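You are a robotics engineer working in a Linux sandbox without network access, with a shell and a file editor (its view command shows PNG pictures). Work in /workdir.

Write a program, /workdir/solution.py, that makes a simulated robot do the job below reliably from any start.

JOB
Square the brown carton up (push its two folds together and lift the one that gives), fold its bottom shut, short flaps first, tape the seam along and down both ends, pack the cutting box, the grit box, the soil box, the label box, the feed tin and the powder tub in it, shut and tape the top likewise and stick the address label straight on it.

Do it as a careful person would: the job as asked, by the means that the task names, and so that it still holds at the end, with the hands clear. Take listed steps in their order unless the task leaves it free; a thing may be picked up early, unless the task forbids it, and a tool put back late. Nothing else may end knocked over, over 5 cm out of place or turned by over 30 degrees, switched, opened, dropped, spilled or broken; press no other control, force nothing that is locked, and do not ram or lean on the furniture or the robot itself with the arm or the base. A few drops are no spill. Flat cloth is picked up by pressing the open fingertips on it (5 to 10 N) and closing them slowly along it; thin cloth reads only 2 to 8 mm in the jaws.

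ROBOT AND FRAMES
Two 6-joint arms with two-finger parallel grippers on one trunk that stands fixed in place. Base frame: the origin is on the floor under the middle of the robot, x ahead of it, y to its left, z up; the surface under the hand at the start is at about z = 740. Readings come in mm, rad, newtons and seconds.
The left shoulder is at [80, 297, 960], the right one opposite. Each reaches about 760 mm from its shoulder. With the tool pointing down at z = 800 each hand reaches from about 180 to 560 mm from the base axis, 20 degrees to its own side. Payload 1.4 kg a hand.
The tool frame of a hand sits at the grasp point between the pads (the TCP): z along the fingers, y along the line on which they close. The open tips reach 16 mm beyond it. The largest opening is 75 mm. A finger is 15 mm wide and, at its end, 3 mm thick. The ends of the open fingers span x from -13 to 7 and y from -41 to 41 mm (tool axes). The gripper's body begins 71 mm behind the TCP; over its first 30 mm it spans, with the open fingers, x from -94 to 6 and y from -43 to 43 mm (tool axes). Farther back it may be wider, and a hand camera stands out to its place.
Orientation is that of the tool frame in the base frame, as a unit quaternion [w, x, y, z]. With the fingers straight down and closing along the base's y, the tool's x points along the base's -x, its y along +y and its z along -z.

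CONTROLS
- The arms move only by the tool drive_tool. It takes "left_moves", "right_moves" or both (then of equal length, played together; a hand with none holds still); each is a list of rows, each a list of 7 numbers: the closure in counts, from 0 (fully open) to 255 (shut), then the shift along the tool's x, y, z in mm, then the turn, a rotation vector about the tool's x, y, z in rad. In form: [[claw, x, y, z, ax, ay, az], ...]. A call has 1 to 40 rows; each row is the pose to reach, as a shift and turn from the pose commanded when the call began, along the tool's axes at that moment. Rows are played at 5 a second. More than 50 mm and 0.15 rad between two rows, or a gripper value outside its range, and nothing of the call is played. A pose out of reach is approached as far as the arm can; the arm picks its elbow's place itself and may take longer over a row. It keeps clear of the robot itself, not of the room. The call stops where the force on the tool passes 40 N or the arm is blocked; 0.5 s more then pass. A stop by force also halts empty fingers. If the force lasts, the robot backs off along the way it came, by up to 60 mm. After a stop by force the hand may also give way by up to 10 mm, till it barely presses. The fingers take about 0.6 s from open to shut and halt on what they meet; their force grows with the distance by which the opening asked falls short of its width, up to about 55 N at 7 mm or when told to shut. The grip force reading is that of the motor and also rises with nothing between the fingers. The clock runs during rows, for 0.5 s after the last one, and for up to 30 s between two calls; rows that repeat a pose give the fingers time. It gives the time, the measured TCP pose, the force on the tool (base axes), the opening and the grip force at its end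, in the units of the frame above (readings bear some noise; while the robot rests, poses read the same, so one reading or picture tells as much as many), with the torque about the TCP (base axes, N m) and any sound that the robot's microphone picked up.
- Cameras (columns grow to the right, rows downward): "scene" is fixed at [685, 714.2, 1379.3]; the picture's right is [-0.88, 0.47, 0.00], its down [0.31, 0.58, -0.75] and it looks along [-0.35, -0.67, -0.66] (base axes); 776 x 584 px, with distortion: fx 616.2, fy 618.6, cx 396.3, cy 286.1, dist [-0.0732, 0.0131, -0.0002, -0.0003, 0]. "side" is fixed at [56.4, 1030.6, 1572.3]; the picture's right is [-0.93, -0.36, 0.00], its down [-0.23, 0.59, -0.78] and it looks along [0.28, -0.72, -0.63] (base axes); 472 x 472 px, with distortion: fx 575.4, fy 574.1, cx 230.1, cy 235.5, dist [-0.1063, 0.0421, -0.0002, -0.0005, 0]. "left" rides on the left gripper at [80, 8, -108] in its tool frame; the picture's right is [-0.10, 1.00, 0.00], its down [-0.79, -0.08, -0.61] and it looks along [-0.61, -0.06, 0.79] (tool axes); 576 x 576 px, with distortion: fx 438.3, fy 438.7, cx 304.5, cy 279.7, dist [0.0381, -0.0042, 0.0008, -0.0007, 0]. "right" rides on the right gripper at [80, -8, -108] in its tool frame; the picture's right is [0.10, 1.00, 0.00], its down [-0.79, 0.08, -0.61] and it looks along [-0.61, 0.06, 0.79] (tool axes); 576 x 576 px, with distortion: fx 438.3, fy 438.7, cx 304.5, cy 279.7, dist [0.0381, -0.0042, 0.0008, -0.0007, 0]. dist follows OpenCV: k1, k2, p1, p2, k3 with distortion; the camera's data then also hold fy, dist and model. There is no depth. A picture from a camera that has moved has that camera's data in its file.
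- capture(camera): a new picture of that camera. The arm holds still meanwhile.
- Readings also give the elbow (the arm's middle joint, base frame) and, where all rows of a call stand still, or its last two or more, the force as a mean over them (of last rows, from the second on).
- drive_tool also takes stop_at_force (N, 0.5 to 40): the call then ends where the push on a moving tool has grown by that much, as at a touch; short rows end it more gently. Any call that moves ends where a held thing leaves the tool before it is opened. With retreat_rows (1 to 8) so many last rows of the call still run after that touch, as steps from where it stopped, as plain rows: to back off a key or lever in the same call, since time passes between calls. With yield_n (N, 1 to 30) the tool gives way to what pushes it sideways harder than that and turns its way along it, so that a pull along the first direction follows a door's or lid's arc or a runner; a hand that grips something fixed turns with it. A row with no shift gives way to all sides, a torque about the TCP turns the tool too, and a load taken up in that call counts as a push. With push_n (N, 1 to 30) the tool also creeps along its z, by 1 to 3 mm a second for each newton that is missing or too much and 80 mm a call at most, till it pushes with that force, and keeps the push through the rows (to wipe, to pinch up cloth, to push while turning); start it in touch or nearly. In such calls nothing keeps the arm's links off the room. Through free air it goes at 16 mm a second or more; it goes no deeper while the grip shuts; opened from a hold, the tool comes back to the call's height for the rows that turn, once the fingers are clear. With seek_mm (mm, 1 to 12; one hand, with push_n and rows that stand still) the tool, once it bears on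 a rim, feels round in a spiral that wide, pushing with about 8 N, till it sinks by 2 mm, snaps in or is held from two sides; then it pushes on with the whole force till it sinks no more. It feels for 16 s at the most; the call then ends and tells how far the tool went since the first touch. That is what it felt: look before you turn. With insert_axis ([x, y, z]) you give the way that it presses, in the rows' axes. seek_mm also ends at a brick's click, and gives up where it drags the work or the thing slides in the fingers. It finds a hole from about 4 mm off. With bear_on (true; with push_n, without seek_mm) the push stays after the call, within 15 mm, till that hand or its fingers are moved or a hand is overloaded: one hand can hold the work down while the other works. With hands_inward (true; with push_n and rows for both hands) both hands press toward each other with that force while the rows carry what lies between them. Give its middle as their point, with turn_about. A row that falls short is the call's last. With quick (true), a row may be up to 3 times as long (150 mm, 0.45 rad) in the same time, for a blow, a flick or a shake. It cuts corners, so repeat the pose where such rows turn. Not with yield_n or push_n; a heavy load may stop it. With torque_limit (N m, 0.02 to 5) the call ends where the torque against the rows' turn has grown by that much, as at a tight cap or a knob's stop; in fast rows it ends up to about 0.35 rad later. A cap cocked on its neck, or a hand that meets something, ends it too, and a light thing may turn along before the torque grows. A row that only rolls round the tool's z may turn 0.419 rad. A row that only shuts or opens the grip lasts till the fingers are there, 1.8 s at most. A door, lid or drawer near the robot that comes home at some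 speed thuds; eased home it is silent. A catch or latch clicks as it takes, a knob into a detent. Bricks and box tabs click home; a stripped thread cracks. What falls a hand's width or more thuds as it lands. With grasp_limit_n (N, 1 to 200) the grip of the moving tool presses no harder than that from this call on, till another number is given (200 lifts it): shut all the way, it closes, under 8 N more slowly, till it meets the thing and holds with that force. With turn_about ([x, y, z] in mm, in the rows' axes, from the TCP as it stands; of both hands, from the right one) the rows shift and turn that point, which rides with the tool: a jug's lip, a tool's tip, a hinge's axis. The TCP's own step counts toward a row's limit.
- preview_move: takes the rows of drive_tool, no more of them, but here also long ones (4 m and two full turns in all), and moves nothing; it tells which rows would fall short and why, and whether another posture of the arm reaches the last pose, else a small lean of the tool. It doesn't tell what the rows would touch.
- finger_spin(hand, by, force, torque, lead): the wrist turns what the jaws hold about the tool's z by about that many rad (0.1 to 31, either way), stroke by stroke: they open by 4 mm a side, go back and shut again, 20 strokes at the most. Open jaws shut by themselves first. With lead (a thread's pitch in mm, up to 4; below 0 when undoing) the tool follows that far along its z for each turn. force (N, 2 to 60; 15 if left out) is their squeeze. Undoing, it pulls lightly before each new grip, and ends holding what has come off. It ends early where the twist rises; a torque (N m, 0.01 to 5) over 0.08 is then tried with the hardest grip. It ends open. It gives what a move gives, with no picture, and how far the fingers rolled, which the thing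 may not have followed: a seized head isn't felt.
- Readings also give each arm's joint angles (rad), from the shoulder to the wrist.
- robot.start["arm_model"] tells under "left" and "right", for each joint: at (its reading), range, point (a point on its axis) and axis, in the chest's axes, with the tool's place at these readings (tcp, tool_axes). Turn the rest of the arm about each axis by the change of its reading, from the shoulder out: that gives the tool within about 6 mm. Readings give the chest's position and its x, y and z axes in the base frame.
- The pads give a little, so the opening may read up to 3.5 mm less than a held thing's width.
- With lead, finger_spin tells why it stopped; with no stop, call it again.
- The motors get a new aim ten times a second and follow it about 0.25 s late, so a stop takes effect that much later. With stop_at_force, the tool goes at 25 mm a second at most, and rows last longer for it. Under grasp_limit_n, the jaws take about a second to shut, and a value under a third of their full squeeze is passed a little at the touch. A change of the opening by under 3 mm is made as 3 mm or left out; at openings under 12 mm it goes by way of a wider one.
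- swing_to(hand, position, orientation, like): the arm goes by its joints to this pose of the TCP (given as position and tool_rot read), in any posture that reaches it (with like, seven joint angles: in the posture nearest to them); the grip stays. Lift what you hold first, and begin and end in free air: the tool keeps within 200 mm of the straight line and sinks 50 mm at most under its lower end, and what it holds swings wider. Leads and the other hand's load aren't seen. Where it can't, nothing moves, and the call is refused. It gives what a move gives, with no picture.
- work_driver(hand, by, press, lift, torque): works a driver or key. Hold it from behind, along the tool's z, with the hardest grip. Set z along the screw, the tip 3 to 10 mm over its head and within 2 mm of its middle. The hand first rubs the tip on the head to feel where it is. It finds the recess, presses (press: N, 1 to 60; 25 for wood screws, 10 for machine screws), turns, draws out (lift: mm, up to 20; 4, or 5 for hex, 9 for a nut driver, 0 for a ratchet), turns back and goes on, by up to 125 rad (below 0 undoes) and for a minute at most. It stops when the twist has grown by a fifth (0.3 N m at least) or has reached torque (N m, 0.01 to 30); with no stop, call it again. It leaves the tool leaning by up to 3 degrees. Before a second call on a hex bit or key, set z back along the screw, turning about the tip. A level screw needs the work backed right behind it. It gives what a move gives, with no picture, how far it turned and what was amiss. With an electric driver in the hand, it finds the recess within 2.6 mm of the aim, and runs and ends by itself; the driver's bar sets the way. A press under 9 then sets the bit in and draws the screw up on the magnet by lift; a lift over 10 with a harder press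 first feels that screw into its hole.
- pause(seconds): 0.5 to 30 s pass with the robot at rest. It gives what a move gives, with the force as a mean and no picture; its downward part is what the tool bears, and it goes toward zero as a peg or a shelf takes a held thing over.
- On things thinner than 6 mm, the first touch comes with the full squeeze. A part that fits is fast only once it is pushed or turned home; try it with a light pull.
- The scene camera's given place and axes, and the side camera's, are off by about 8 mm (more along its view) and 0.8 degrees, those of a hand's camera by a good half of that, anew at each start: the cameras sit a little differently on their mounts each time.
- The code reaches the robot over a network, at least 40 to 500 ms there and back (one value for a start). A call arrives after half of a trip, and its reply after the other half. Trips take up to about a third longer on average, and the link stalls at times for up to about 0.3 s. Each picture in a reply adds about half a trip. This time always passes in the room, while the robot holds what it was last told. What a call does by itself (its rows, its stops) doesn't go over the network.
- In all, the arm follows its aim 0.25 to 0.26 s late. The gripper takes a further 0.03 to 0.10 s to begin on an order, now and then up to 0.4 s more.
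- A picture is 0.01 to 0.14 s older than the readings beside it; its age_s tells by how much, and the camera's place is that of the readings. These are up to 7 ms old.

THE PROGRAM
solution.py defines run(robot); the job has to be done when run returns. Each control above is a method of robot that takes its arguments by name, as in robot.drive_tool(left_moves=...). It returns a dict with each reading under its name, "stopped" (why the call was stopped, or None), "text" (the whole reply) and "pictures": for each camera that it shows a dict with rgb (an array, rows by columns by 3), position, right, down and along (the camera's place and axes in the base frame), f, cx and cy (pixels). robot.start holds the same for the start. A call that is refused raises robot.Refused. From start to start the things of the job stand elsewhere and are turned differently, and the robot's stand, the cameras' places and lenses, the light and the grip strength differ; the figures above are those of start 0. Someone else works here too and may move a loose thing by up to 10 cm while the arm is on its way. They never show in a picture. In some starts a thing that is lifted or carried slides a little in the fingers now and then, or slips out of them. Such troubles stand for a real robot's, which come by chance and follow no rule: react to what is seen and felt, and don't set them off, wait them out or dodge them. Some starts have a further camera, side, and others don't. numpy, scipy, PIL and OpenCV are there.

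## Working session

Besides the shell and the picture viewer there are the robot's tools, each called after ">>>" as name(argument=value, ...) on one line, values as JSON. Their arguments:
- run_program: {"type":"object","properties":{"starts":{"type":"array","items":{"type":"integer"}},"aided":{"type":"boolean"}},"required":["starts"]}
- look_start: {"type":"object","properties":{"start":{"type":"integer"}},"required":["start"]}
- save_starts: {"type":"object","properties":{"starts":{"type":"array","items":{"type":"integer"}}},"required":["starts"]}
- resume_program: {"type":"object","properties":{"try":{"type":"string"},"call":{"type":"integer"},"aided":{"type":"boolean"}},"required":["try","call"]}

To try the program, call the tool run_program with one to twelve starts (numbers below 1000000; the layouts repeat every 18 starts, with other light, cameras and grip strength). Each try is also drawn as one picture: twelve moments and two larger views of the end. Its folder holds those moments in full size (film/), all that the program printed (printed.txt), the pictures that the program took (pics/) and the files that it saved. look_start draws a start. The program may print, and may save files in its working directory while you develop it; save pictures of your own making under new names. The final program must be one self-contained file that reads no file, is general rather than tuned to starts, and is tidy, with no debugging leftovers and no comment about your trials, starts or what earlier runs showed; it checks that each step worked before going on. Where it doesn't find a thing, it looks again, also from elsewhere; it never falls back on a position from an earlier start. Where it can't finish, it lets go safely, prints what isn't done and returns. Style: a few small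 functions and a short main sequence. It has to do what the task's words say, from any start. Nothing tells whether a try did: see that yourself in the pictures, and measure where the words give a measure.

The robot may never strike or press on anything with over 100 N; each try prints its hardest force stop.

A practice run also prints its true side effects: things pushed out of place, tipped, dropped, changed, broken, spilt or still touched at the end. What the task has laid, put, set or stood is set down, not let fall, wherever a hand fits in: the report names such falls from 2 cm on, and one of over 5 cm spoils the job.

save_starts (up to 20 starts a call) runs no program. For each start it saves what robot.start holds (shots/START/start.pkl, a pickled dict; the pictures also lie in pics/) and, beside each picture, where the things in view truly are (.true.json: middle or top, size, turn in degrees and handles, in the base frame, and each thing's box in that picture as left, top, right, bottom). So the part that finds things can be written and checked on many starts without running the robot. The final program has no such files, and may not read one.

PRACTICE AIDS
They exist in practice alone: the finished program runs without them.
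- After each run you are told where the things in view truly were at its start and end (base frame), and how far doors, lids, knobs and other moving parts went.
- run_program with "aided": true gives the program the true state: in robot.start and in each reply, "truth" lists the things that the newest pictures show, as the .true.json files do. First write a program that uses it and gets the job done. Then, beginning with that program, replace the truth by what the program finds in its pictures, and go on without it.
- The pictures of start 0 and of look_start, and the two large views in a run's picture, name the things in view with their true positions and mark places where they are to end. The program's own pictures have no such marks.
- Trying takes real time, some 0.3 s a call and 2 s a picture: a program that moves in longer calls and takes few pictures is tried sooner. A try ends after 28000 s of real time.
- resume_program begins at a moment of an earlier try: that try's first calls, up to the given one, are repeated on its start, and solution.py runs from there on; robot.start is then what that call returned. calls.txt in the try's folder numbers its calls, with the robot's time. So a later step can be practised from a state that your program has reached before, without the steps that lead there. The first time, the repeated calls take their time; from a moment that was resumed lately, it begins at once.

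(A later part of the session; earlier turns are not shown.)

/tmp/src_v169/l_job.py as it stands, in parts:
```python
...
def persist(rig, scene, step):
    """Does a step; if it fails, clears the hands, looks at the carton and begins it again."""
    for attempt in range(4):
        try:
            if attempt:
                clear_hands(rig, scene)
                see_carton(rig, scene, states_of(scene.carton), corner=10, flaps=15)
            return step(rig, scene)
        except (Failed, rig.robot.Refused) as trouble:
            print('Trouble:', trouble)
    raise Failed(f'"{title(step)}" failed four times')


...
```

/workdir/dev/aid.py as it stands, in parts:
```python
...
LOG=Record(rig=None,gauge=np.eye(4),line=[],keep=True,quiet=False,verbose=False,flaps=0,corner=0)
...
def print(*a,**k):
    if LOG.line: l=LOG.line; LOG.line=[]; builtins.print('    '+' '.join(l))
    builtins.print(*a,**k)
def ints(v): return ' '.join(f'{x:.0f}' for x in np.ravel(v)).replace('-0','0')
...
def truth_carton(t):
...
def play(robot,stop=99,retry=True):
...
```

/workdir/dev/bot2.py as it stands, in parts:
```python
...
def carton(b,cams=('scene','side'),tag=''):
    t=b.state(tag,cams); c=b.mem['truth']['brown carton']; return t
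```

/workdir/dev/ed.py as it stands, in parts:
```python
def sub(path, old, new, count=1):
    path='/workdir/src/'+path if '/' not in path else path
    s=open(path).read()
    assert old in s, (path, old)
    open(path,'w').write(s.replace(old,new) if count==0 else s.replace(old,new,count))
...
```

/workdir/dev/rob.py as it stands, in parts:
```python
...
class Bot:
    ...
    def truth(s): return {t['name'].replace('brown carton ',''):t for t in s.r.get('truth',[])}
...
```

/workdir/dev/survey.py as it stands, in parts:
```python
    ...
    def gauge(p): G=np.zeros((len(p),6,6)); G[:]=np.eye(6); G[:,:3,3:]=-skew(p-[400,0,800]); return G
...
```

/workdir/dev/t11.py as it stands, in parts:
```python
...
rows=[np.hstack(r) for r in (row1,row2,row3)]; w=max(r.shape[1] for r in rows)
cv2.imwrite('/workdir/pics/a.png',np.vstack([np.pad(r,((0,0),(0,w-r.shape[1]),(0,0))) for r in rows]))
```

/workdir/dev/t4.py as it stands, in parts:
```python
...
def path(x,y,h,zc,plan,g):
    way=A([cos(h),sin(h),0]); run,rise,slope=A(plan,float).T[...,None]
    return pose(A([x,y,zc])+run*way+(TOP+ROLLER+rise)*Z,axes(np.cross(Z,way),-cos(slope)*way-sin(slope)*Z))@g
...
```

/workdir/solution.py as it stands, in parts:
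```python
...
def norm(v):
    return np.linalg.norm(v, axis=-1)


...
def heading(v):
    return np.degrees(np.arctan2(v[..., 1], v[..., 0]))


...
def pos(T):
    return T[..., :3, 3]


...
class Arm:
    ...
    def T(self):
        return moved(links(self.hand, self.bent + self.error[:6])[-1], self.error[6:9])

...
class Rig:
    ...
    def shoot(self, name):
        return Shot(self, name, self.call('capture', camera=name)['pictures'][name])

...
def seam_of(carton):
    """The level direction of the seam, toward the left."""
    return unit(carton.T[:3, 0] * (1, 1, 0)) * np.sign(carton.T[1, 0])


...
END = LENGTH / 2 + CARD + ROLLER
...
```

>>> run_program(starts=[74,75,76,77,78,79])

```text
start 74: the program ran to its end; ended at 1419 s after 712 calls; force stops 0; side effects: none; picture: runs/169_start74/film.png
truly, at the start (base frame, mm): brown carton middle [325.0, -85.0, 742.0], turned -90.0 degrees; cutting box middle [264.0, 311.0, 760.0], turned -105.0 degrees; brown carton inside top [280.0, -85.0, 828.0], turned -90.0 degrees; grit box middle [262.0, 190.0, 759.0], turned -96.0 degrees; soil box middle [526.0, 287.0, 760.0], turned 19.0 degrees; label box middle [384.0, 205.0, 752.0], turned 173.0 degrees; feed tin middle [393.0, 319.0, 759.0], turned 40.0 degrees; powder tub middle [513.0, 77.0, 760.0], turned 65.0 degrees; address label middle [550.0, -310.0, 815.0], turned -90.0 degrees; brown carton left wall middle [325.0, -50.0, 749.0], turned to 2.0 degrees (shut 90.0, open 0.0); brown carton left bottom flap middle [235.0, -50.0, 749.0], turned to 0.0 degrees (shut 90.0, open 0.0); brown carton left top flap middle [415.0, -50.0, 749.0], turned to 0.0 degrees (shut 90.0, open 0.0); brown carton front bottom flap middle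 [231.0, -85.0, 742.0], turned to 0.0 degrees (shut 90.0, open 0.0); brown carton front top flap middle [419.0, -85.0, 742.0], turned to 0.0 degrees (shut 90.0, open 0.0); brown carton back wall middle [325.0, -255.0, 752.0], turned to 178.0 degrees (shut 90.0, open 0.0); brown carton back bottom flap middle [231.0, -255.0, 752.0], turned to 0.0 degrees (shut 90.0, open 0.0)
truly, at the end (base frame, mm): brown carton middle [471.0, 39.0, 792.0], turned -83.0 degrees; address label middle [426.0, 35.0, 846.0], turned 8.0 degrees; brown carton left top flap middle [373.0, 109.0, 839.0], turned to 90.0 degrees (shut 90.0, open 0.0); brown carton left wall middle [369.0, 152.0, 792.0], turned to 92.0 degrees (shut 90.0, open 0.0); green tape gun middle [360.0, -510.0, 769.0], turned 11.0 degrees; brown carton right top flap middle [396.0, -47.0, 839.0], turned to 90.0 degrees (shut 90.0, open 0.0); brown carton right wall middle [400.0, -90.0, 792.0], turned to 92.0 degrees (shut 90.0, open 0.0); brown carton back top flap middle [341.0, 28.0, 843.0], turned to 90.0 degrees (shut 90.0, open 0.0); brown carton back wall middle [298.0, 23.0, 792.0], turned to 88.0 degrees (shut 90.0, open 0.0); brown carton front top flap middle [428.0, 33.0, 843.0], turned to 90.2 degrees (shut 90.0, open 0.0); label feeder middle [576.0, -310.0, 777.0], turned -90.0 degrees
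truly, parts that move: brown carton left wall turns from 90 (shut) to 0 (open) degrees: 2 at the start, 2 to 100.5 on the way, 92 at the end; brown carton left bottom flap turns from 90 (shut) to 0 (open) degrees: 0 at the start, 0 to 153.9 on the way, 89.7 at the end; brown carton left top flap turns from 90 (shut) to 0 (open) degrees: 0 at the start, -1.5 to 126.4 on the way, 90 at the end; brown carton front bottom flap turns from 90 (shut) to 0 (open) degrees: 0 at the start, 0 to 90.4 on the way, 90 at the end; brown carton front top flap turns from 90 (shut) to 0 (open) degrees: 0 at the start, -0.3 to 90.3 on the way, 90.2 at the end; brown carton back wall turns from 90 (shut) to 0 (open) degrees: 178 at the start, 45 to 178 on the way, 88 at the end; brown carton back bottom flap turns from 90 (shut) to 0 (open) degrees: 0 at the start, 0 to 90.3 on the way, 90 at the end; brown carton back top flap turns from 90 (shut) to 0 (open) degrees: 0 at the start, -9.4 to 90.3 on the way, 90 at the end
Trouble: a long flap is not down
Trouble: the tape does not catch

start 75: the program ran to its end; ended at 1195 s after 643 calls; force stops 0; side effects: none; picture: runs/169_start75/film.png
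truly, at the start (base frame, mm): brown carton middle [363.0, -22.0, 742.0], turned -83.0 degrees; cutting box middle [454.0, 362.0, 760.0], turned -60.0 degrees; brown carton inside top [318.0, -27.0, 828.0], turned -83.0 degrees; grit box middle [364.0, 221.0, 759.0], turned 94.0 degrees; soil box middle [307.0, 348.0, 760.0], turned -125.0 degrees; label box middle [504.0, 251.0, 752.0], turned -174.0 degrees; feed tin middle [550.0, 342.0, 759.0], turned 15.0 degrees; powder tub middle [555.0, 182.0, 760.0], turned -164.0 degrees; address label middle [650.0, -217.0, 815.0], turned -112.0 degrees; brown carton left bottom flap middle [269.0, 2.0, 749.0], turned to 0.0 degrees (shut 90.0, open 0.0); brown carton front bottom flap middle [269.0, -33.0, 742.0], turned to 0.0 degrees (shut 90.0, open 0.0); brown carton left wall middle [358.0, 13.0, 749.0], turned to 2.0 degrees (shut 90.0, open 0.0); brown carton left top flap middle [448.0, 24.0, 749.0], turned to 0.0 degrees (shut 90.0, open 0.0); brown carton back bottom flap middle [290.0, -202.0, 752.0], turned to 0.0 degrees (shut 90.0, open 0.0); brown carton front top flap middle [456.0, -11.0, 742.0], turned to 0.0 degrees (shut 90.0, open 0.0); brown carton back wall middle [383.0, -191.0, 752.0], turned to 178.0 degrees (shut 90.0, open 0.0)
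truly, at the end (base frame, mm): brown carton middle [471.0, 86.0, 792.0], turned -78.0 degrees; address label middle [429.0, 74.0, 845.0], turned 13.0 degrees; brown carton left top flap middle [370.0, 145.0, 839.0], turned to 89.9 degrees (shut 90.0, open 0.0); brown carton left wall middle [361.0, 188.0, 792.0], turned to 89.9 degrees (shut 90.0, open 0.0); brown carton back top flap middle [343.0, 59.0, 843.0], turned to 89.9 degrees (shut 90.0, open 0.0); green tape gun middle [459.0, -400.0, 769.0], turned 6.0 degrees; brown carton front top flap middle [429.0, 77.0, 843.0], turned to 90.1 degrees (shut 90.0, open 0.0); brown carton back wall middle [301.0, 51.0, 792.0], turned to 90.1 degrees (shut 90.0, open 0.0); brown carton right wall middle [411.0, -51.0, 792.0], turned to 89.9 degrees (shut 90.0, open 0.0); brown carton right top flap middle [402.0, -9.0, 839.0], turned to 89.9 degrees (shut 90.0, open 0.0)
truly, parts that move: brown carton left bottom flap turns from 90 (shut) to 0 (open) degrees: 0 at the start, 0 to 157.6 on the way, 89.7 at the end; brown carton front bottom flap turns from 90 (shut) to 0 (open) degrees: 0 at the start, -0.8 to 90.5 on the way, 90 at the end; brown carton left wall turns from 90 (shut) to 0 (open) degrees: 2 at the start, 2 to 106 on the way, 89.9 at the end; brown carton left top flap turns from 90 (shut) to 0 (open) degrees: 0 at the start, -7.2 to 114 on the way, 89.9 at the end; brown carton back bottom flap turns from 90 (shut) to 0 (open) degrees: 0 at the start, -0.5 to 90.5 on the way, 90 at the end; brown carton front top flap turns from 90 (shut) to 0 (open) degrees: 0 at the start, 0 to 90.3 on the way, 90.1 at the end; brown carton back wall turns from 90 (shut) to 0 (open) degrees: 178 at the start, 45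 to 178 on the way, 90.1 at the end; brown carton right bottom flap turns from 90 (shut) to 0 (open) degrees: -0 at the start, -0 to 151.9 on the way, 89.7 at the end

start 76: the program ran to its end; ended at 1407 s after 647 calls; force stops 0; side effects: none; picture: runs/169_start76/film.png
truly, at the start (base frame, mm): brown carton middle [427.0, -56.0, 742.0], turned -83.0 degrees; cutting box middle [509.0, 241.0, 760.0], turned 22.0 degrees; brown carton inside top [383.0, -62.0, 828.0], turned -83.0 degrees; grit box middle [430.0, 145.0, 759.0], turned 157.0 degrees; soil box middle [635.0, 305.0, 760.0], turned -121.0 degrees; label box middle [516.0, 332.0, 752.0], turned -4.0 degrees; feed tin middle [683.0, 80.0, 759.0], turned 33.0 degrees; powder tub middle [594.0, 162.0, 760.0], turned 90.0 degrees; address label middle [814.0, -263.0, 815.0], turned -83.0 degrees; brown carton left bottom flap middle [333.0, -33.0, 749.0], turned to 0.0 degrees (shut 90.0, open 0.0); brown carton front bottom flap middle [334.0, -68.0, 742.0], turned to 0.0 degrees (shut 90.0, open 0.0); brown carton left wall middle [422.0, -21.0, 749.0], turned to 2.0 degrees (shut 90.0, open 0.0); brown carton back bottom flap middle [356.0, -237.0, 752.0], turned to 0.0 degrees (shut 90.0, open 0.0); brown carton back wall middle [449.0, -225.0, 752.0], turned to 178.0 degrees (shut 90.0, open 0.0); brown carton left top flap middle [512.0, -10.0, 749.0], turned to 0.0 degrees (shut 90.0, open 0.0); brown carton front top flap middle [520.0, -44.0, 742.0], turned to 0.0 degrees (shut 90.0, open 0.0)
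truly, at the end (base frame, mm): brown carton middle [509.0, 35.0, 792.0], turned -84.0 degrees; address label middle [463.0, 31.0, 845.0], turned 8.0 degrees; brown carton left top flap middle [414.0, 104.0, 839.0], turned to 90.0 degrees (shut 90.0, open 0.0); brown carton left wall middle [409.0, 147.0, 792.0], turned to 89.5 degrees (shut 90.0, open 0.0); brown carton right top flap middle [431.0, -53.0, 839.0], turned to 90.0 degrees (shut 90.0, open 0.0); brown carton right wall middle [435.0, -96.0, 792.0], turned to 89.5 degrees (shut 90.0, open 0.0); brown carton back top flap middle [379.0, 20.0, 844.0], turned to 89.1 degrees (shut 90.0, open 0.0); brown carton back wall middle [336.0, 16.0, 792.0], turned to 90.5 degrees (shut 90.0, open 0.0); brown carton front top flap middle [466.0, 31.0, 843.0], turned to 90.2 degrees (shut 90.0, open 0.0)
truly, parts that move: brown carton left bottom flap turns from 90 (shut) to 0 (open) degrees: 0 at the start, 0 to 159.5 on the way, 89.7 at the end; brown carton front bottom flap turns from 90 (shut) to 0 (open) degrees: 0 at the start, -3.1 to 90.6 on the way, 90 at the end; brown carton left wall turns from 90 (shut) to 0 (open) degrees: 2 at the start, 2 to 135 on the way, 89.5 at the end; brown carton back bottom flap turns from 90 (shut) to 0 (open) degrees: 0 at the start, -2 to 90.6 on the way, 90 at the end; brown carton back wall turns from 90 (shut) to 0 (open) degrees: 178 at the start, 45 to 178 on the way, 90.5 at the end; brown carton left top flap turns from 90 (shut) to 0 (open) degrees: 0 at the start, -1.5 to 125.9 on the way, 90 at the end; brown carton front top flap turns from 90 (shut) to 0 (open) degrees: 0 at the start, -2.2 to 90.3 on the way, 90.2 at the end; brown carton right bottom flap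 turns from 90 (shut) to 0 (open) degrees: -0 at the start, -0 to 152.4 on the way, 89.8 at the end

start 77: the program ran to its end; ended at 1422 s after 709 calls; force stops 0; side effects: none; picture: runs/169_start77/film.png
truly, at the start (base frame, mm): brown carton middle [450.0, -51.0, 742.0], turned -115.0 degrees; cutting box middle [375.0, 316.0, 760.0], turned -102.0 degrees; brown carton inside top [410.0, -32.0, 828.0], turned -115.0 degrees; grit box middle [418.0, 154.0, 759.0], turned 144.0 degrees; soil box middle [567.0, 254.0, 760.0], turned 174.0 degrees; label box middle [483.0, 375.0, 752.0], turned -17.0 degrees; feed tin middle [619.0, 29.0, 759.0], turned 3.0 degrees; powder tub middle [556.0, 147.0, 760.0], turned 39.0 degrees; address label middle [745.0, -257.0, 815.0], turned -80.0 degrees; brown carton back bottom flap middle [293.0, -165.0, 752.0], turned to 0.0 degrees (shut 90.0, open 0.0); brown carton right bottom flap middle [282.0, -198.0, 745.0], turned to -0.0 degrees (shut 90.0, open 0.0); brown carton back wall middle [378.0, -205.0, 752.0], turned to 178.0 degrees (shut 90.0, open 0.0); brown carton front bottom flap middle [365.0, -11.0, 742.0], turned to 0.0 degrees (shut 90.0, open 0.0); brown carton left bottom flap middle [384.0, 19.0, 749.0], turned to 0.0 degrees (shut 90.0, open 0.0); brown carton left wall middle [465.0, -19.0, 749.0], turned to 2.0 degrees (shut 90.0, open 0.0); brown carton back top flap middle [463.0, -245.0, 752.0], turned to 0.0 degrees (shut 90.0, open 0.0)
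truly, at the end (base frame, mm): brown carton middle [488.0, 21.0, 792.0], turned -83.0 degrees; address label middle [438.0, 18.0, 845.0], turned 7.0 degrees; brown carton left top flap middle [392.0, 88.0, 839.0], turned to 90.0 degrees (shut 90.0, open 0.0); brown carton left wall middle [387.0, 131.0, 792.0], turned to 89.4 degrees (shut 90.0, open 0.0); brown carton right top flap middle [410.0, -68.0, 839.0], turned to 90.0 degrees (shut 90.0, open 0.0); brown carton right wall middle [416.0, -111.0, 792.0], turned to 89.4 degrees (shut 90.0, open 0.0); brown carton back top flap middle [358.0, 4.0, 843.0], turned to 89.9 degrees (shut 90.0, open 0.0); brown carton back wall middle [315.0, -1.0, 792.0], turned to 90.6 degrees (shut 90.0, open 0.0); brown carton front top flap middle [445.0, 16.0, 843.0], turned to 90.2 degrees (shut 90.0, open 0.0)
truly, parts that move: brown carton back bottom flap turns from 90 (shut) to 0 (open) degrees: 0 at the start, -1.7 to 90.4 on the way, 90 at the end; brown carton right bottom flap turns from 90 (shut) to 0 (open) degrees: -0 at the start, -0 to 154.6 on the way, 89.7 at the end; brown carton back wall turns from 90 (shut) to 0 (open) degrees: 178 at the start, 45 to 178 on the way, 90.6 at the end; brown carton front bottom flap turns from 90 (shut) to 0 (open) degrees: 0 at the start, -4.8 to 90.5 on the way, 90 at the end; brown carton left bottom flap turns from 90 (shut) to 0 (open) degrees: 0 at the start, 0 to 155.9 on the way, 89.7 at the end; brown carton left wall turns from 90 (shut) to 0 (open) degrees: 2 at the start, 2 to 135 on the way, 89.4 at the end; brown carton back top flap turns from 90 (shut) to 0 (open) degrees: 0 at the start, 0 to 90.3 on the way, 89.9 at the end; brown carton front top flap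 turns from 90 (shut) to 0 (open) degrees: 0 at the start, -0.9 to 90.3 on the way, 90.2 at the end

start 78: the program ran to its end; ended at 1529 s after 773 calls; force stops 0; side effects: none; picture: runs/169_start78/film.png
truly, at the start (base frame, mm): brown carton middle [325.0, 15.0, 742.0], turned -90.0 degrees; cutting box middle [208.0, 409.0, 760.0], turned 83.0 degrees; brown carton inside top [280.0, 15.0, 828.0], turned -90.0 degrees; grit box middle [230.0, 225.0, 759.0], turned 0.0 degrees; soil box middle [389.0, 348.0, 760.0], turned 179.0 degrees; label box middle [424.0, 193.0, 752.0], turned 152.0 degrees; feed tin middle [524.0, 159.0, 759.0], turned 12.0 degrees; powder tub middle [535.0, 385.0, 760.0], turned 158.0 degrees; address label middle [550.0, -210.0, 815.0], turned -90.0 degrees; brown carton front bottom flap middle [231.0, 15.0, 742.0], turned to 0.0 degrees (shut 90.0, open 0.0); brown carton left bottom flap middle [235.0, 50.0, 749.0], turned to 0.0 degrees (shut 90.0, open 0.0); brown carton left wall middle [325.0, 50.0, 749.0], turned to 2.0 degrees (shut 90.0, open 0.0); brown carton back bottom flap middle [231.0, -155.0, 752.0], turned to 0.0 degrees (shut 90.0, open 0.0); brown carton back wall middle [325.0, -155.0, 752.0], turned to 178.0 degrees (shut 90.0, open 0.0); brown carton front top flap middle [419.0, 15.0, 742.0], turned to 0.0 degrees (shut 90.0, open 0.0); brown carton left top flap middle [415.0, 50.0, 749.0], turned to 0.0 degrees (shut 90.0, open 0.0)
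truly, at the end (base frame, mm): brown carton middle [482.0, 49.0, 792.0], turned -83.0 degrees; address label middle [437.0, 44.0, 845.0], turned 7.0 degrees; green tape gun middle [360.0, -410.0, 769.0], turned 10.0 degrees; brown carton left top flap middle [386.0, 119.0, 839.0], turned to 89.9 degrees (shut 90.0, open 0.0); brown carton left wall middle [382.0, 162.0, 792.0], turned to 91.3 degrees (shut 90.0, open 0.0); brown carton back top flap middle [352.0, 38.0, 843.0], turned to 89.9 degrees (shut 90.0, open 0.0); brown carton right top flap middle [406.0, -37.0, 839.0], turned to 89.9 degrees (shut 90.0, open 0.0); brown carton right wall middle [410.0, -80.0, 792.0], turned to 91.3 degrees (shut 90.0, open 0.0); brown carton back wall middle [309.0, 33.0, 792.0], turned to 88.7 degrees (shut 90.0, open 0.0); brown carton front top flap middle [440.0, 44.0, 843.0], turned to 90.2 degrees (shut 90.0, open 0.0)
truly, parts that move: brown carton front bottom flap turns from 90 (shut) to 0 (open) degrees: 0 at the start, -1.9 to 90.3 on the way, 90 at the end; brown carton left bottom flap turns from 90 (shut) to 0 (open) degrees: 0 at the start, 0 to 155.4 on the way, 89.7 at the end; brown carton left wall turns from 90 (shut) to 0 (open) degrees: 2 at the start, 2 to 100.3 on the way, 91.3 at the end; brown carton back bottom flap turns from 90 (shut) to 0 (open) degrees: 0 at the start, -1.2 to 90.3 on the way, 90 at the end; brown carton back wall turns from 90 (shut) to 0 (open) degrees: 178 at the start, 45 to 178 on the way, 88.7 at the end; brown carton front top flap turns from 90 (shut) to 0 (open) degrees: 0 at the start, -8 to 90.3 on the way, 90.2 at the end; brown carton left top flap turns from 90 (shut) to 0 (open) degrees: 0 at the start,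 -2.2 to 114.8 on the way, 89.9 at the end; brown carton right bottom flap turns from 90 (shut) to 0 (open) degrees: -0 at the start, -0 to 154.2 on the way, 89.7 at the end
Trouble: something slipped out of the right hand
Trouble: the right arm does not get where it should

start 79: the program ran to its end; ended at 1572 s after 813 calls; force stops 0; side effects: none; picture: runs/169_start79/film.png
truly, at the start (base frame, mm): brown carton middle [433.0, 44.0, 742.0], turned -104.0 degrees; cutting box middle [296.0, 263.0, 760.0], turned 123.0 degrees; brown carton inside top [390.0, 55.0, 828.0], turned -104.0 degrees; grit box middle [475.0, 398.0, 759.0], turned -86.0 degrees; soil box middle [392.0, 247.0, 760.0], turned 89.0 degrees; label box middle [250.0, 163.0, 752.0], turned 169.0 degrees; feed tin middle [603.0, 365.0, 759.0], turned 42.0 degrees; powder tub middle [500.0, 240.0, 760.0], turned -151.0 degrees; address label middle [625.0, -250.0, 815.0], turned -87.0 degrees; brown carton back bottom flap middle [302.0, -98.0, 752.0], turned to 0.0 degrees (shut 90.0, open 0.0); brown carton front bottom flap middle [342.0, 67.0, 742.0], turned to 0.0 degrees (shut 90.0, open 0.0); brown carton left bottom flap middle [354.0, 100.0, 749.0], turned to 0.0 degrees (shut 90.0, open 0.0); brown carton right bottom flap middle [297.0, -133.0, 745.0], turned to -0.0 degrees (shut 90.0, open 0.0); brown carton back wall middle [393.0, -121.0, 752.0], turned to 178.0 degrees (shut 90.0, open 0.0); brown carton left wall middle [442.0, 79.0, 749.0], turned to 2.0 degrees (shut 90.0, open 0.0); brown carton back top flap middle [484.0, -143.0, 752.0], turned to 0.0 degrees (shut 90.0, open 0.0)
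truly, at the end (base frame, mm): brown carton middle [475.0, 24.0, 792.0], turned -83.0 degrees; address label middle [432.0, 20.0, 845.0], turned 7.0 degrees; brown carton left top flap middle [379.0, 92.0, 839.0], turned to 89.9 degrees (shut 90.0, open 0.0); brown carton left wall middle [374.0, 135.0, 792.0], turned to 90.2 degrees (shut 90.0, open 0.0); brown carton right top flap middle [398.0, -64.0, 839.0], turned to 89.9 degrees (shut 90.0, open 0.0); brown carton right wall middle [403.0, -107.0, 792.0], turned to 90.2 degrees (shut 90.0, open 0.0); green tape gun middle [457.0, -419.0, 769.0], turned -6.0 degrees; brown carton back top flap middle [345.0, 9.0, 843.0], turned to 89.9 degrees (shut 90.0, open 0.0); brown carton back wall middle [302.0, 4.0, 792.0], turned to 89.8 degrees (shut 90.0, open 0.0); brown carton front top flap middle [432.0, 18.0, 843.0], turned to 90.2 degrees (shut 90.0, open 0.0)
truly, parts that move: brown carton back bottom flap turns from 90 (shut) to 0 (open) degrees: 0 at the start, -1.5 to 90.5 on the way, 90 at the end; brown carton front bottom flap turns from 90 (shut) to 0 (open) degrees: 0 at the start, -1.9 to 90.5 on the way, 90 at the end; brown carton left bottom flap turns from 90 (shut) to 0 (open) degrees: 0 at the start, 0 to 156.2 on the way, 89.7 at the end; brown carton right bottom flap turns from 90 (shut) to 0 (open) degrees: -0 at the start, -0 to 154.3 on the way, 89.7 at the end; brown carton back wall turns from 90 (shut) to 0 (open) degrees: 178 at the start, 45 to 178 on the way, 89.8 at the end; brown carton left wall turns from 90 (shut) to 0 (open) degrees: 2 at the start, 2 to 135 on the way, 90.2 at the end; brown carton back top flap turns from 90 (shut) to 0 (open) degrees: 0 at the start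, -15.6 to 90.3 on the way, 89.9 at the end; brown carton front top flap turns from 90 (shut) to 0 (open) degrees: 0 at the start, 0 to 90.3 on the way, 90.2 at the end
Trouble: the carton is not where it was seen
```

```bash
cd /workdir && awk 'NR%18==1' /tmp/mon.txt | tr '\n' ';'; echo; sort -k2 -n /tmp/mon.txt | tail -1; ls runs | tail -8; for s in 74 75 76 77 78 79; do echo "--$s"; cat runs/169_start$s/printed.txt; ls runs/169_start$s/pics | wc -l; done; df -h /workdir | tail -1; ls runs/169_start74/pics | tail -30 | tr '\n' ' '
```

```text
00:12:52 401 0.27 1;00:14:23 793 0.18 25;00:15:55 2075 4.85 25;00:17:27 2722 6.74 25;00:18:58 2277 3.08 25;00:20:29 2577 1.93 25;00:22:00 2609 0.98 25;00:23:31 2608 1.07 25;00:25:02 2473 1.01 25;00:26:33 2500 0.80 25;00:28:03 2487 1.10 25;00:29:34 2446 0.99 25;00:31:05 2448 0.46 25;00:32:35 2459 0.46 25;00:34:06 2115 0.73 21;00:35:36 1462 0.18 15;00:37:07 1084 0.42 9;00:38:38 756 0.22 6;00:40:10 398 0.16 1;00:41:41 378 0.03 1;00:43:13 429 0.37 1;00:44:43 384 0.13 1;00:46:14 356 0.10 1;
00:17:17 2739 7.14 25
168_start72
168_start73
169_start74
169_start75
169_start76
169_start77
169_start78
169_start79
--74
Trouble: a long flap is not down
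Trouble: the tape does not catch
314
--75
304
--76
306
--77
330
--78
Trouble: something slipped out of the right hand
Trouble: the right arm does not get where it should
370
--79
Trouble: the carton is not where it was seen
362
/dev/vda        252G   16G   66G  20% /
704_scene.json 704_scene.png 705_side.json 705_side.png 707_right.json 707_right.png 708_scene.json 708_scene.png 709_side.json 709_side.png 726_left.json 726_left.png 727_scene.json 727_scene.png 728_side.json 728_side.png 747_left.json 747_left.png 749_right.json 749_right.png 750_scene.json 750_scene.png 751_side.json 751_side.png 753_left.json 753_left.png 754_scene.json 754_scene.png 755_side.json 755_side.png 
```

```bash
cd /workdir && cat > dev/ends.py <<'EOF'
import sys,glob,cv2,numpy as np,os,json
rows=[]
for d in sorted(glob.glob(f'/workdir/runs/{sys.argv[1]}_start*'),key=lambda d:int(d.split('start')[1])):
    ims=[]
    fs=sorted(glob.glob(d+'/pics/*.png'),key=lambda f:int(os.path.basename(f).split('_')[0]))
    last=cv2.imread(sorted(glob.glob(d+'/film/*.png'))[-1]); h,w=last.shape[:2]
    ims.append(last[h//5:h*4//5,w//5:w*4//5])
    for c in ('left','right'): ims.append(cv2.imread([f for f in fs if f.endswith(c+'.png')][-1])[:450])
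    ims=[cv2.resize(i,(i.shape[1]*200//i.shape[0],200),interpolation=cv2.INTER_AREA) for i in ims]
    im=np.hstack(ims); cv2.putText(im,d.split('start')[1],(4,20),0,.7,(0,255,255),2); rows.append(im)
w=max(r.shape[1] for r in rows); rows=[np.pad(r,((0,0),(0,w-r.shape[1]),(0,0))) for r in rows]
if len(rows)%2: rows.append(rows[0]*0)
cv2.imwrite('/workdir/pics/a.png',np.vstack([np.hstack(rows[i:i+2]) for i in range(0,len(rows),2)]))
EOF
python3 dev/ends.py 169
```

```text
(no output)
```

View /workdir/pics/a.png

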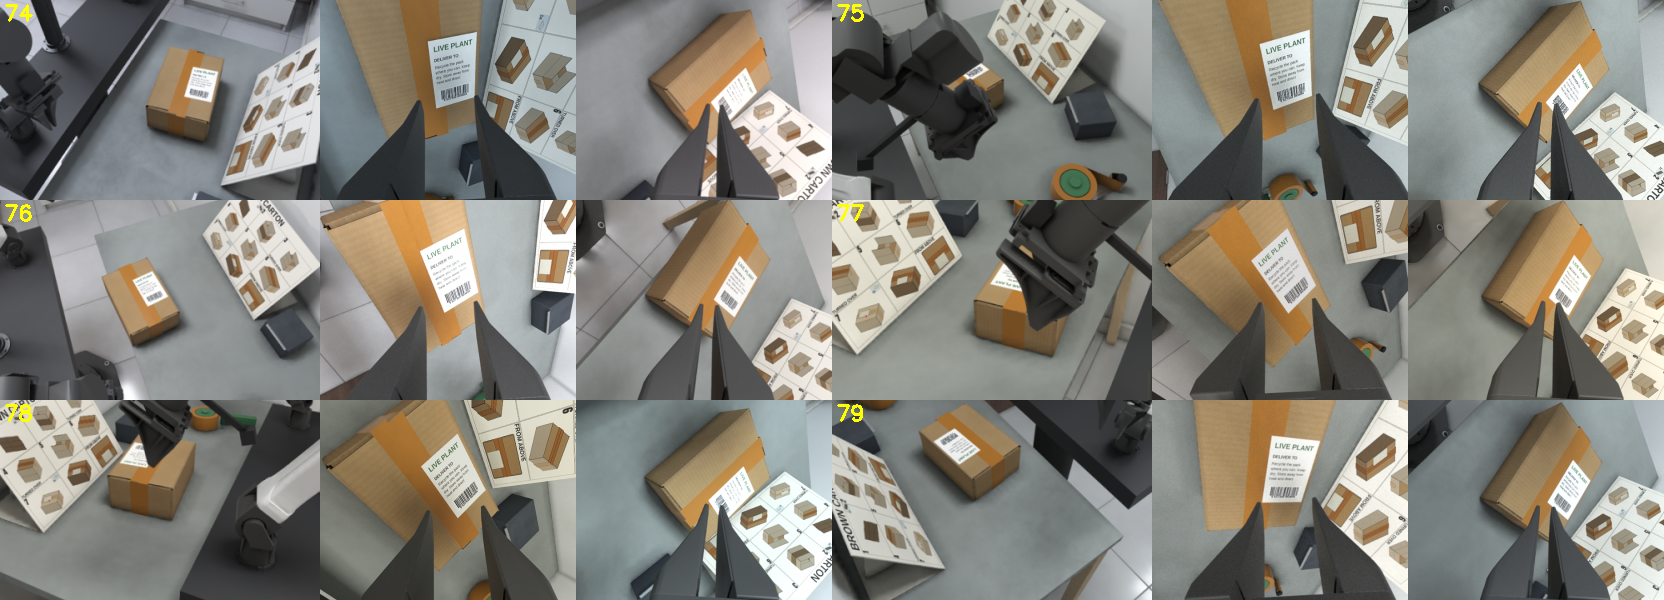

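```bash
cd /workdir && cat > dev/strip.py <<'EOF'
import sys,glob,cv2,numpy as np,os
d=f'/workdir/runs/{sys.argv[1]}'; lo,hi=int(sys.argv[2]),int(sys.argv[3]); cams=sys.argv[4].split(','); H=int(sys.argv[5]) if len(sys.argv)>5 else 220
fs=sorted(glob.glob(d+'/pics/*.png'),key=lambda f:int(os.path.basename(f).split('_')[0])); ims=[]
for f in fs:
    n,c=os.path.basename(f)[:-4].split('_')
    if lo<=int(n)<=hi and c in cams:
        i=cv2.imread(f); h,w=i.shape[:2]
        i=i[h//6:h*5//6,w//2-h//3:w//2+h//3] if c in('scene',) else i
        i=cv2.resize(i,(H,H),interpolation=cv2.INTER_AREA); cv2.putText(i,n,(4,18),0,.6,(0,255,255),2); ims.append(i)
C=1500//H
while len(ims)%C and len(ims)>C: ims.append(ims[0]*0)
cv2.imwrite('/workdir/pics/a.png',np.vstack([np.hstack(ims[i:i+C]) for i in range(0,len(ims),C)])); print(len(ims))
EOF
for s in 74 78 79; do echo $s; ls runs/169_start$s/pics | grep png | sed 's/.png//; s/_scene/S/; s/_side/s/; s/_left/L/; s/_right/R/' | sort -n | awk '$0+0>150' | tr '\n' ' '; echo; grep -n swing runs/169_start$s/calls.txt | cut -d: -f1 | tr '\n' ' '; echo; done; tail -3 runs/169_start74/calls.txt
```

```text
74
169L 171R 172S 173s 190L 192R 193S 194s 209R 210S 211s 214R 222R 225R 264L 267R 268S 269s 271R 286L 288R 289S 290s 304L 307R 308S 309s 322L 324R 325S 326s 329L 351L 353R 354S 355s 358L 378L 380R 381S 382s 385L 406L 408R 409S 410s 413L 432L 434R 435S 436s 439L 457L 459R 460S 461s 464R 485L 487R 488S 489s 505L 507R 508S 509s 533R 534S 535s 540L 542R 543S 544s 557L 559R 560S 561s 584R 585S 586s 588R 595R 598R 629R 663L 665R 666S 667s 669R 682L 684R 685S 686s 688R 703R 704S 705s 707R 708S 709s 726L 727S 728s 747L 749R 750S 751s 753L 754S 755s 
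1 2 256 448 528 
78
162L 164R 165S 166s 187L 189R 190S 191s 208L 210R 211S 212s 228R 229S 230s 232R 237R 240R 278L 281R 282S 283s 285R 301L 303R 304S 305s 319L 322R 323S 324s 327L 348L 350R 351S 352s 355L 372L 374R 375S 376s 379L 398L 400R 401S 402s 405L 427L 429R 430S 431s 434L 436L 437S 438s 469L 472R 473S 474s 477L 493L 495R 496S 497s 500R 513L 514S 515s 518L 520R 521S 522s 525R 528L 529S 530s 548L 550R 551S 552s 564L 566R 567S 568s 571R 601L 603R 604S 605s 618L 620R 621S 622s 637L 639R 640S 641s 667R 668S 669s 671R 678R 683R 720L 723R 724S 725s 727R 740L 742R 743S 744s 746R 761R 762S 763s 765R 766S 767s 782L 783S 784s 803L 805R 806S 807s 809L 810S 811s 
1 2 429 432 470 473 494 497 500 504 625 641 
79
174L 176R 177S 178s 199L 202R 203S 204s 220L 222R 223S 224s 239R 240S 241s 244R 251R 255R 293L 295R 296S 297s 299R 315L 317R 318S 319s 334L 336R 337S 338s 351L 354R 355S 356s 359L 377L 379R 380S 381s 384L 401L 403R 404S 405s 417L 419R 420S 421s 424L 443L 445R 446S 447s 459L 461R 462S 463s 466L 486L 488R 489S 490s 493L 511L 514R 515S 516s 519L 545L 547R 548S 549s 552L 573L 575R 576S 577s 592L 594R 595S 596s 618R 619S 620s 622R 628R 631R 664R 680L 682R 683S 684s 696L 698R 699S 700s 714R 715S 716s 718R 725R 728R 765L 767R 768S 769s 771R 783L 785R 786S 787s 789R 804R 805S 806s 808R 809S 810s 827L 828S 829s 850L 852R 853S 854s 856L 857S 858s 
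1 2 599 
710 1412.3 s capture
711 1416.0 s drive_tool
712 1418.6 s drive_tool
```

```bash
cd /workdir && python3 dev/strip.py 169_start74 505 669 scene,right,left 210
```

```text
21
```

View /workdir/pics/a.png

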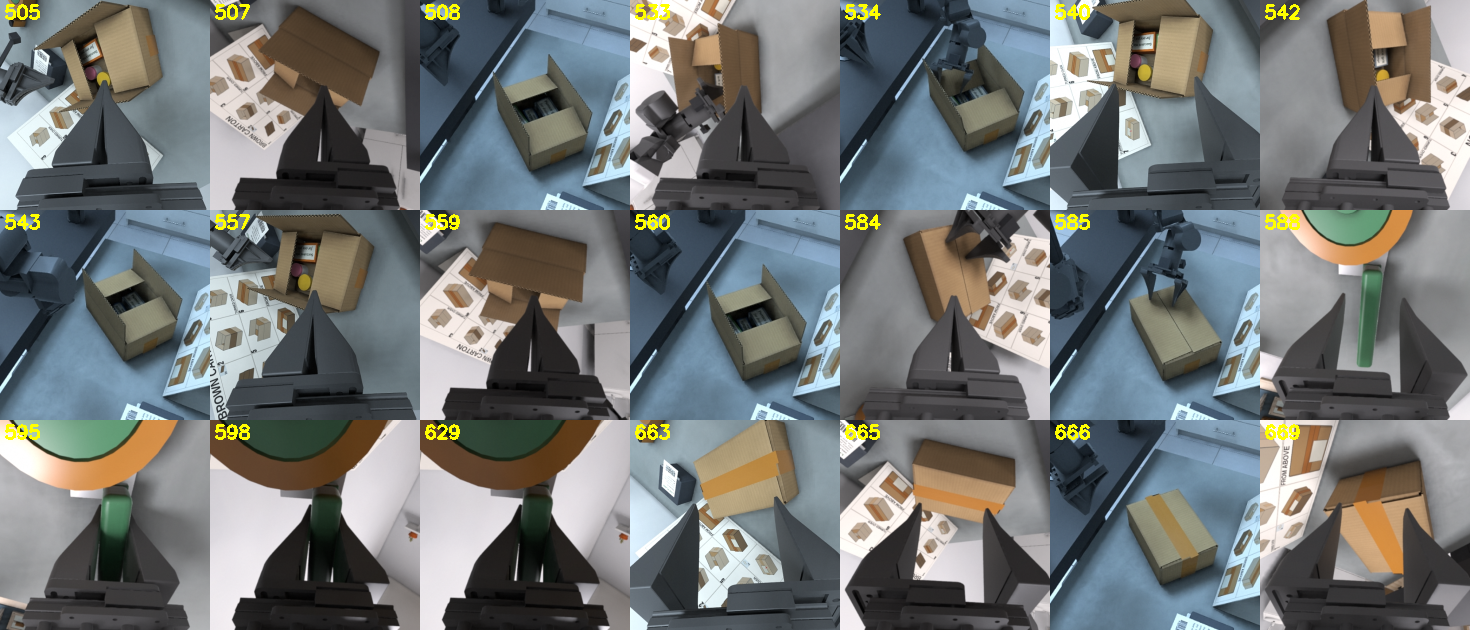

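```bash
cd /workdir && python3 dev/strip.py 169_start79 592 771 scene,right,left 210; cp pics/a.png pics/b.png; python3 dev/strip.py 169_start78 398 605 scene,right 210
```

```text
28
28
```

View /workdir/pics/b.png

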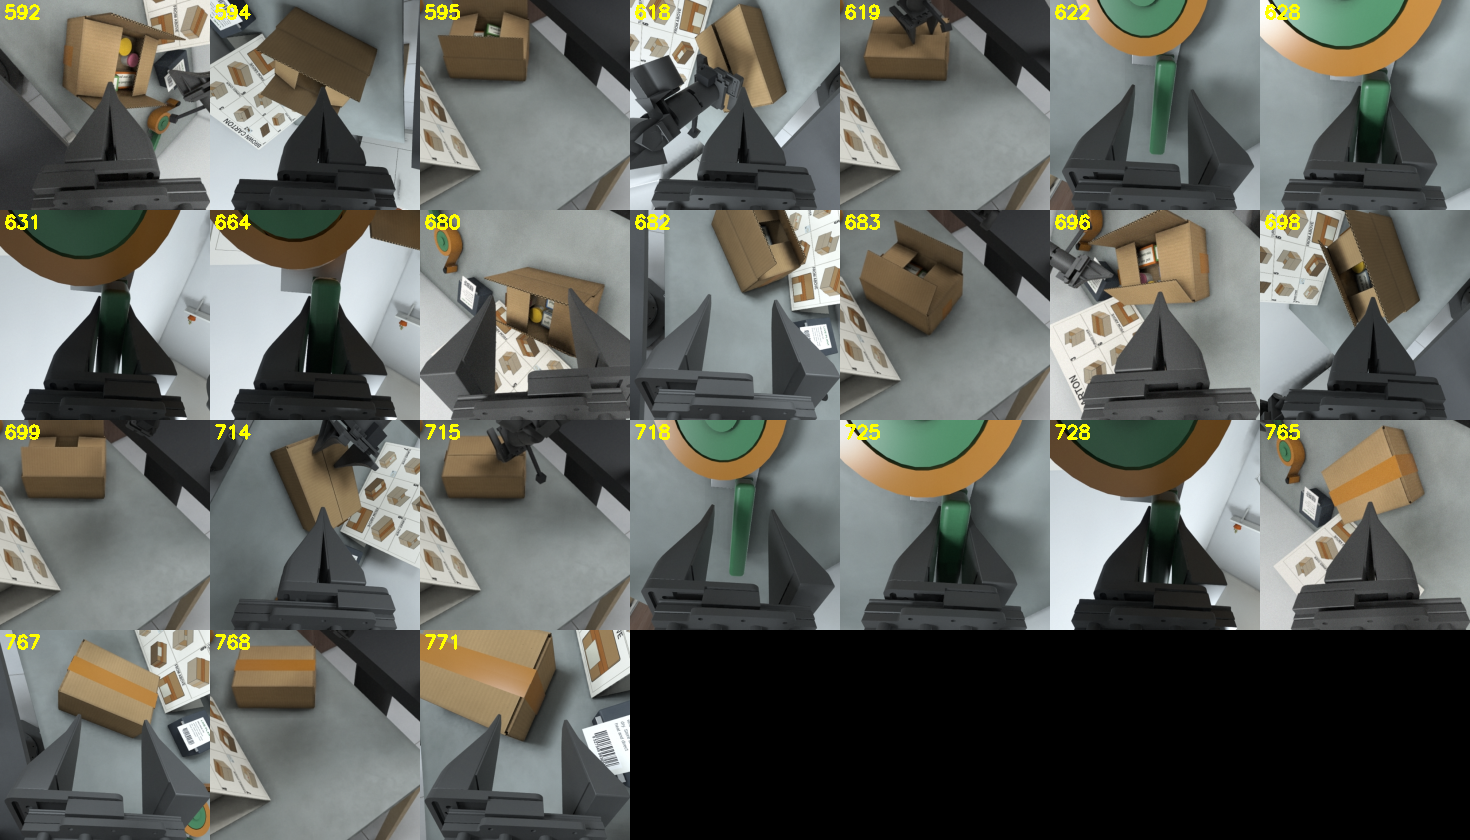

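View /workdir/pics/a.png

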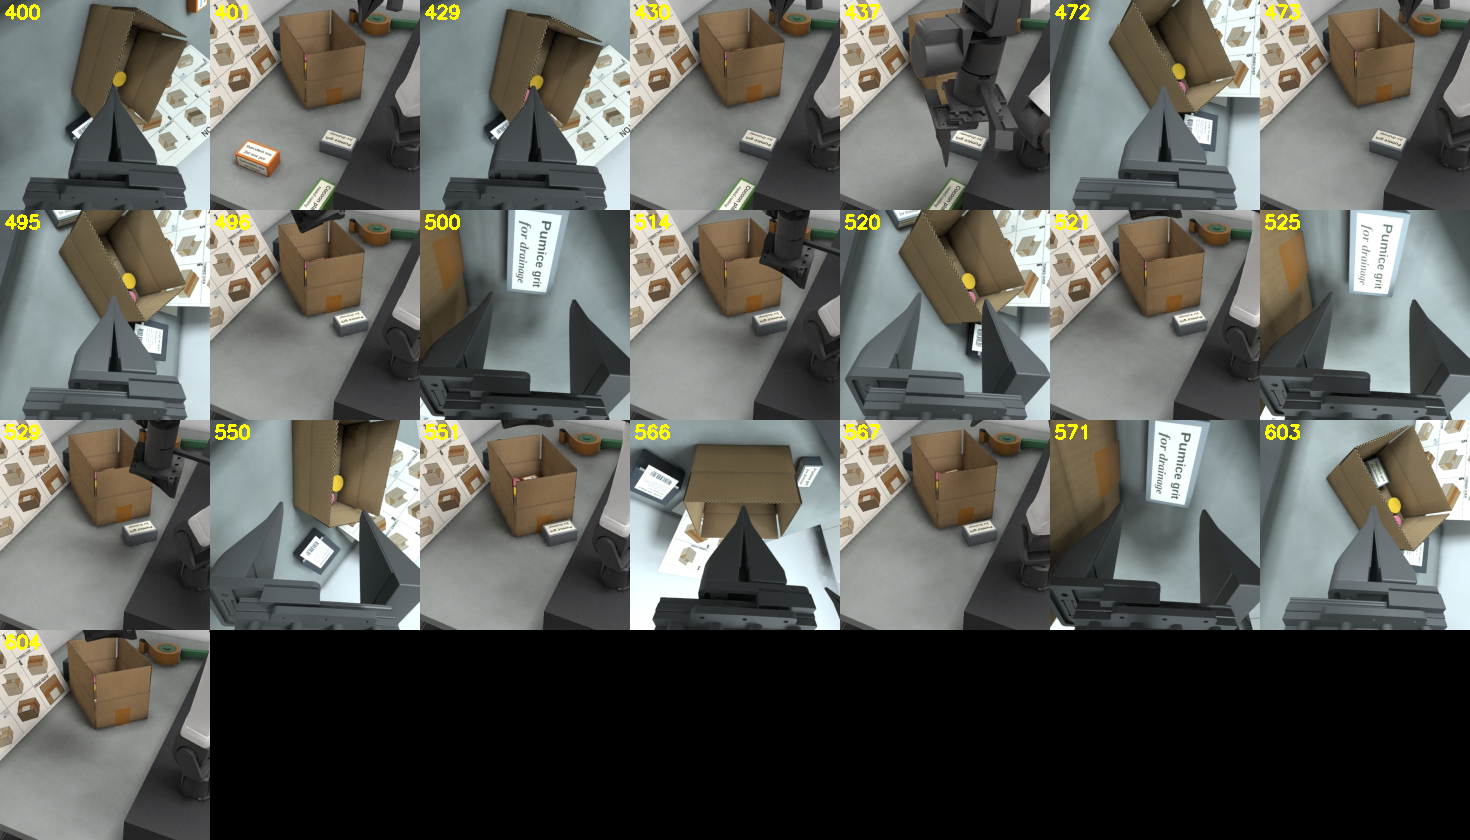

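```bash
cd /workdir && cp solution.py /tmp/solution_v169.py && cp dev/stub.py solution.py && cat > dev/exp.py <<'EOF'
from lib import *
import lib
def tc(rig):
    rig.shoot('scene'); last=max(v.get('clock',0) for v in rig.truth.values())
    try:
        c=truth_carton({k:v for k,v in rig.truth.items() if v.get('clock',0)>last-.1}); c.T=rig.gauge@c.T; return c
    except Exception: return None
_roll=lib.roll
def roll(rig,carton,*plan,**k):
    try: return _roll(rig,carton,*plan,**k)
    finally:
        if plan[-1][0]>-END-10 and plan[-1][1]!=-14 and plan[-1][0]<END+10 and (k or plan[-1][0]>0):
            c=tc(rig)
            if c:
                d=pos(c.T)-pos(carton.T); w=seam_of(carton); r=(heading(c.T[:3,0])-heading(carton.T[:3,0])+90)%180-90
                if norm(d)>7 or abs(r)>2.5: LOG.line.append(f'{{R{plan[-1][0]:.0f},{plan[-1][1]:.0f}: {d@w:.0f} {d@np.cross(w,Z):.0f} {d[2]:.0f} r{r:.0f} L{norm(rig.left.force):.0f}N {ints(rig.left.ahead)}}}')
lib.roll=roll
_press=lib.press_along
def press_along(rig,paths,stages,steps):
    try: return _press(rig,paths,stages,steps)
    finally:
        if len(stages[rig.right])==7:
            rig.shoot('scene'); e='top' if len(LOG.scene.packed) else 'bottom'
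            f=[rig.truth.get(f'{n} {e} flap') for n in('back','front')]
            LOG.line.append('{'+''.join(a.hand[0] for a in paths)+f'{steps[-1]} '+'/'.join(f"{t['now']:.0f}" if t and t['n']==rig.n else '?' for t in f)+''.join(f' {a.hand[0]}{ints(a.ahead)}' for a in paths if norm(a.ahead)>12)+'}')
lib.press_along=press_along
_persist=lib.persist
def persist(rig,scene,step):
    LOG.scene=scene; return _persist(rig,scene,step)
lib.persist=persist
def run(robot):
    play(robot)
EOF
cd dev && cat > /tmp/e.py <<'EOF'
from ed import *
sub('l_job.py','for attempt in range(4):','for attempt in range(6):')
sub('l_job.py','failed four times','keeps failing')
EOF
PYTHONPATH=. python3 /tmp/e.py; rm -f log* ../pics/a.png ../pics/b.png; python3 -c "import exp"; du -sh looks states routes
```

```text
808M	looks
4.6G	states
36K	routes
```

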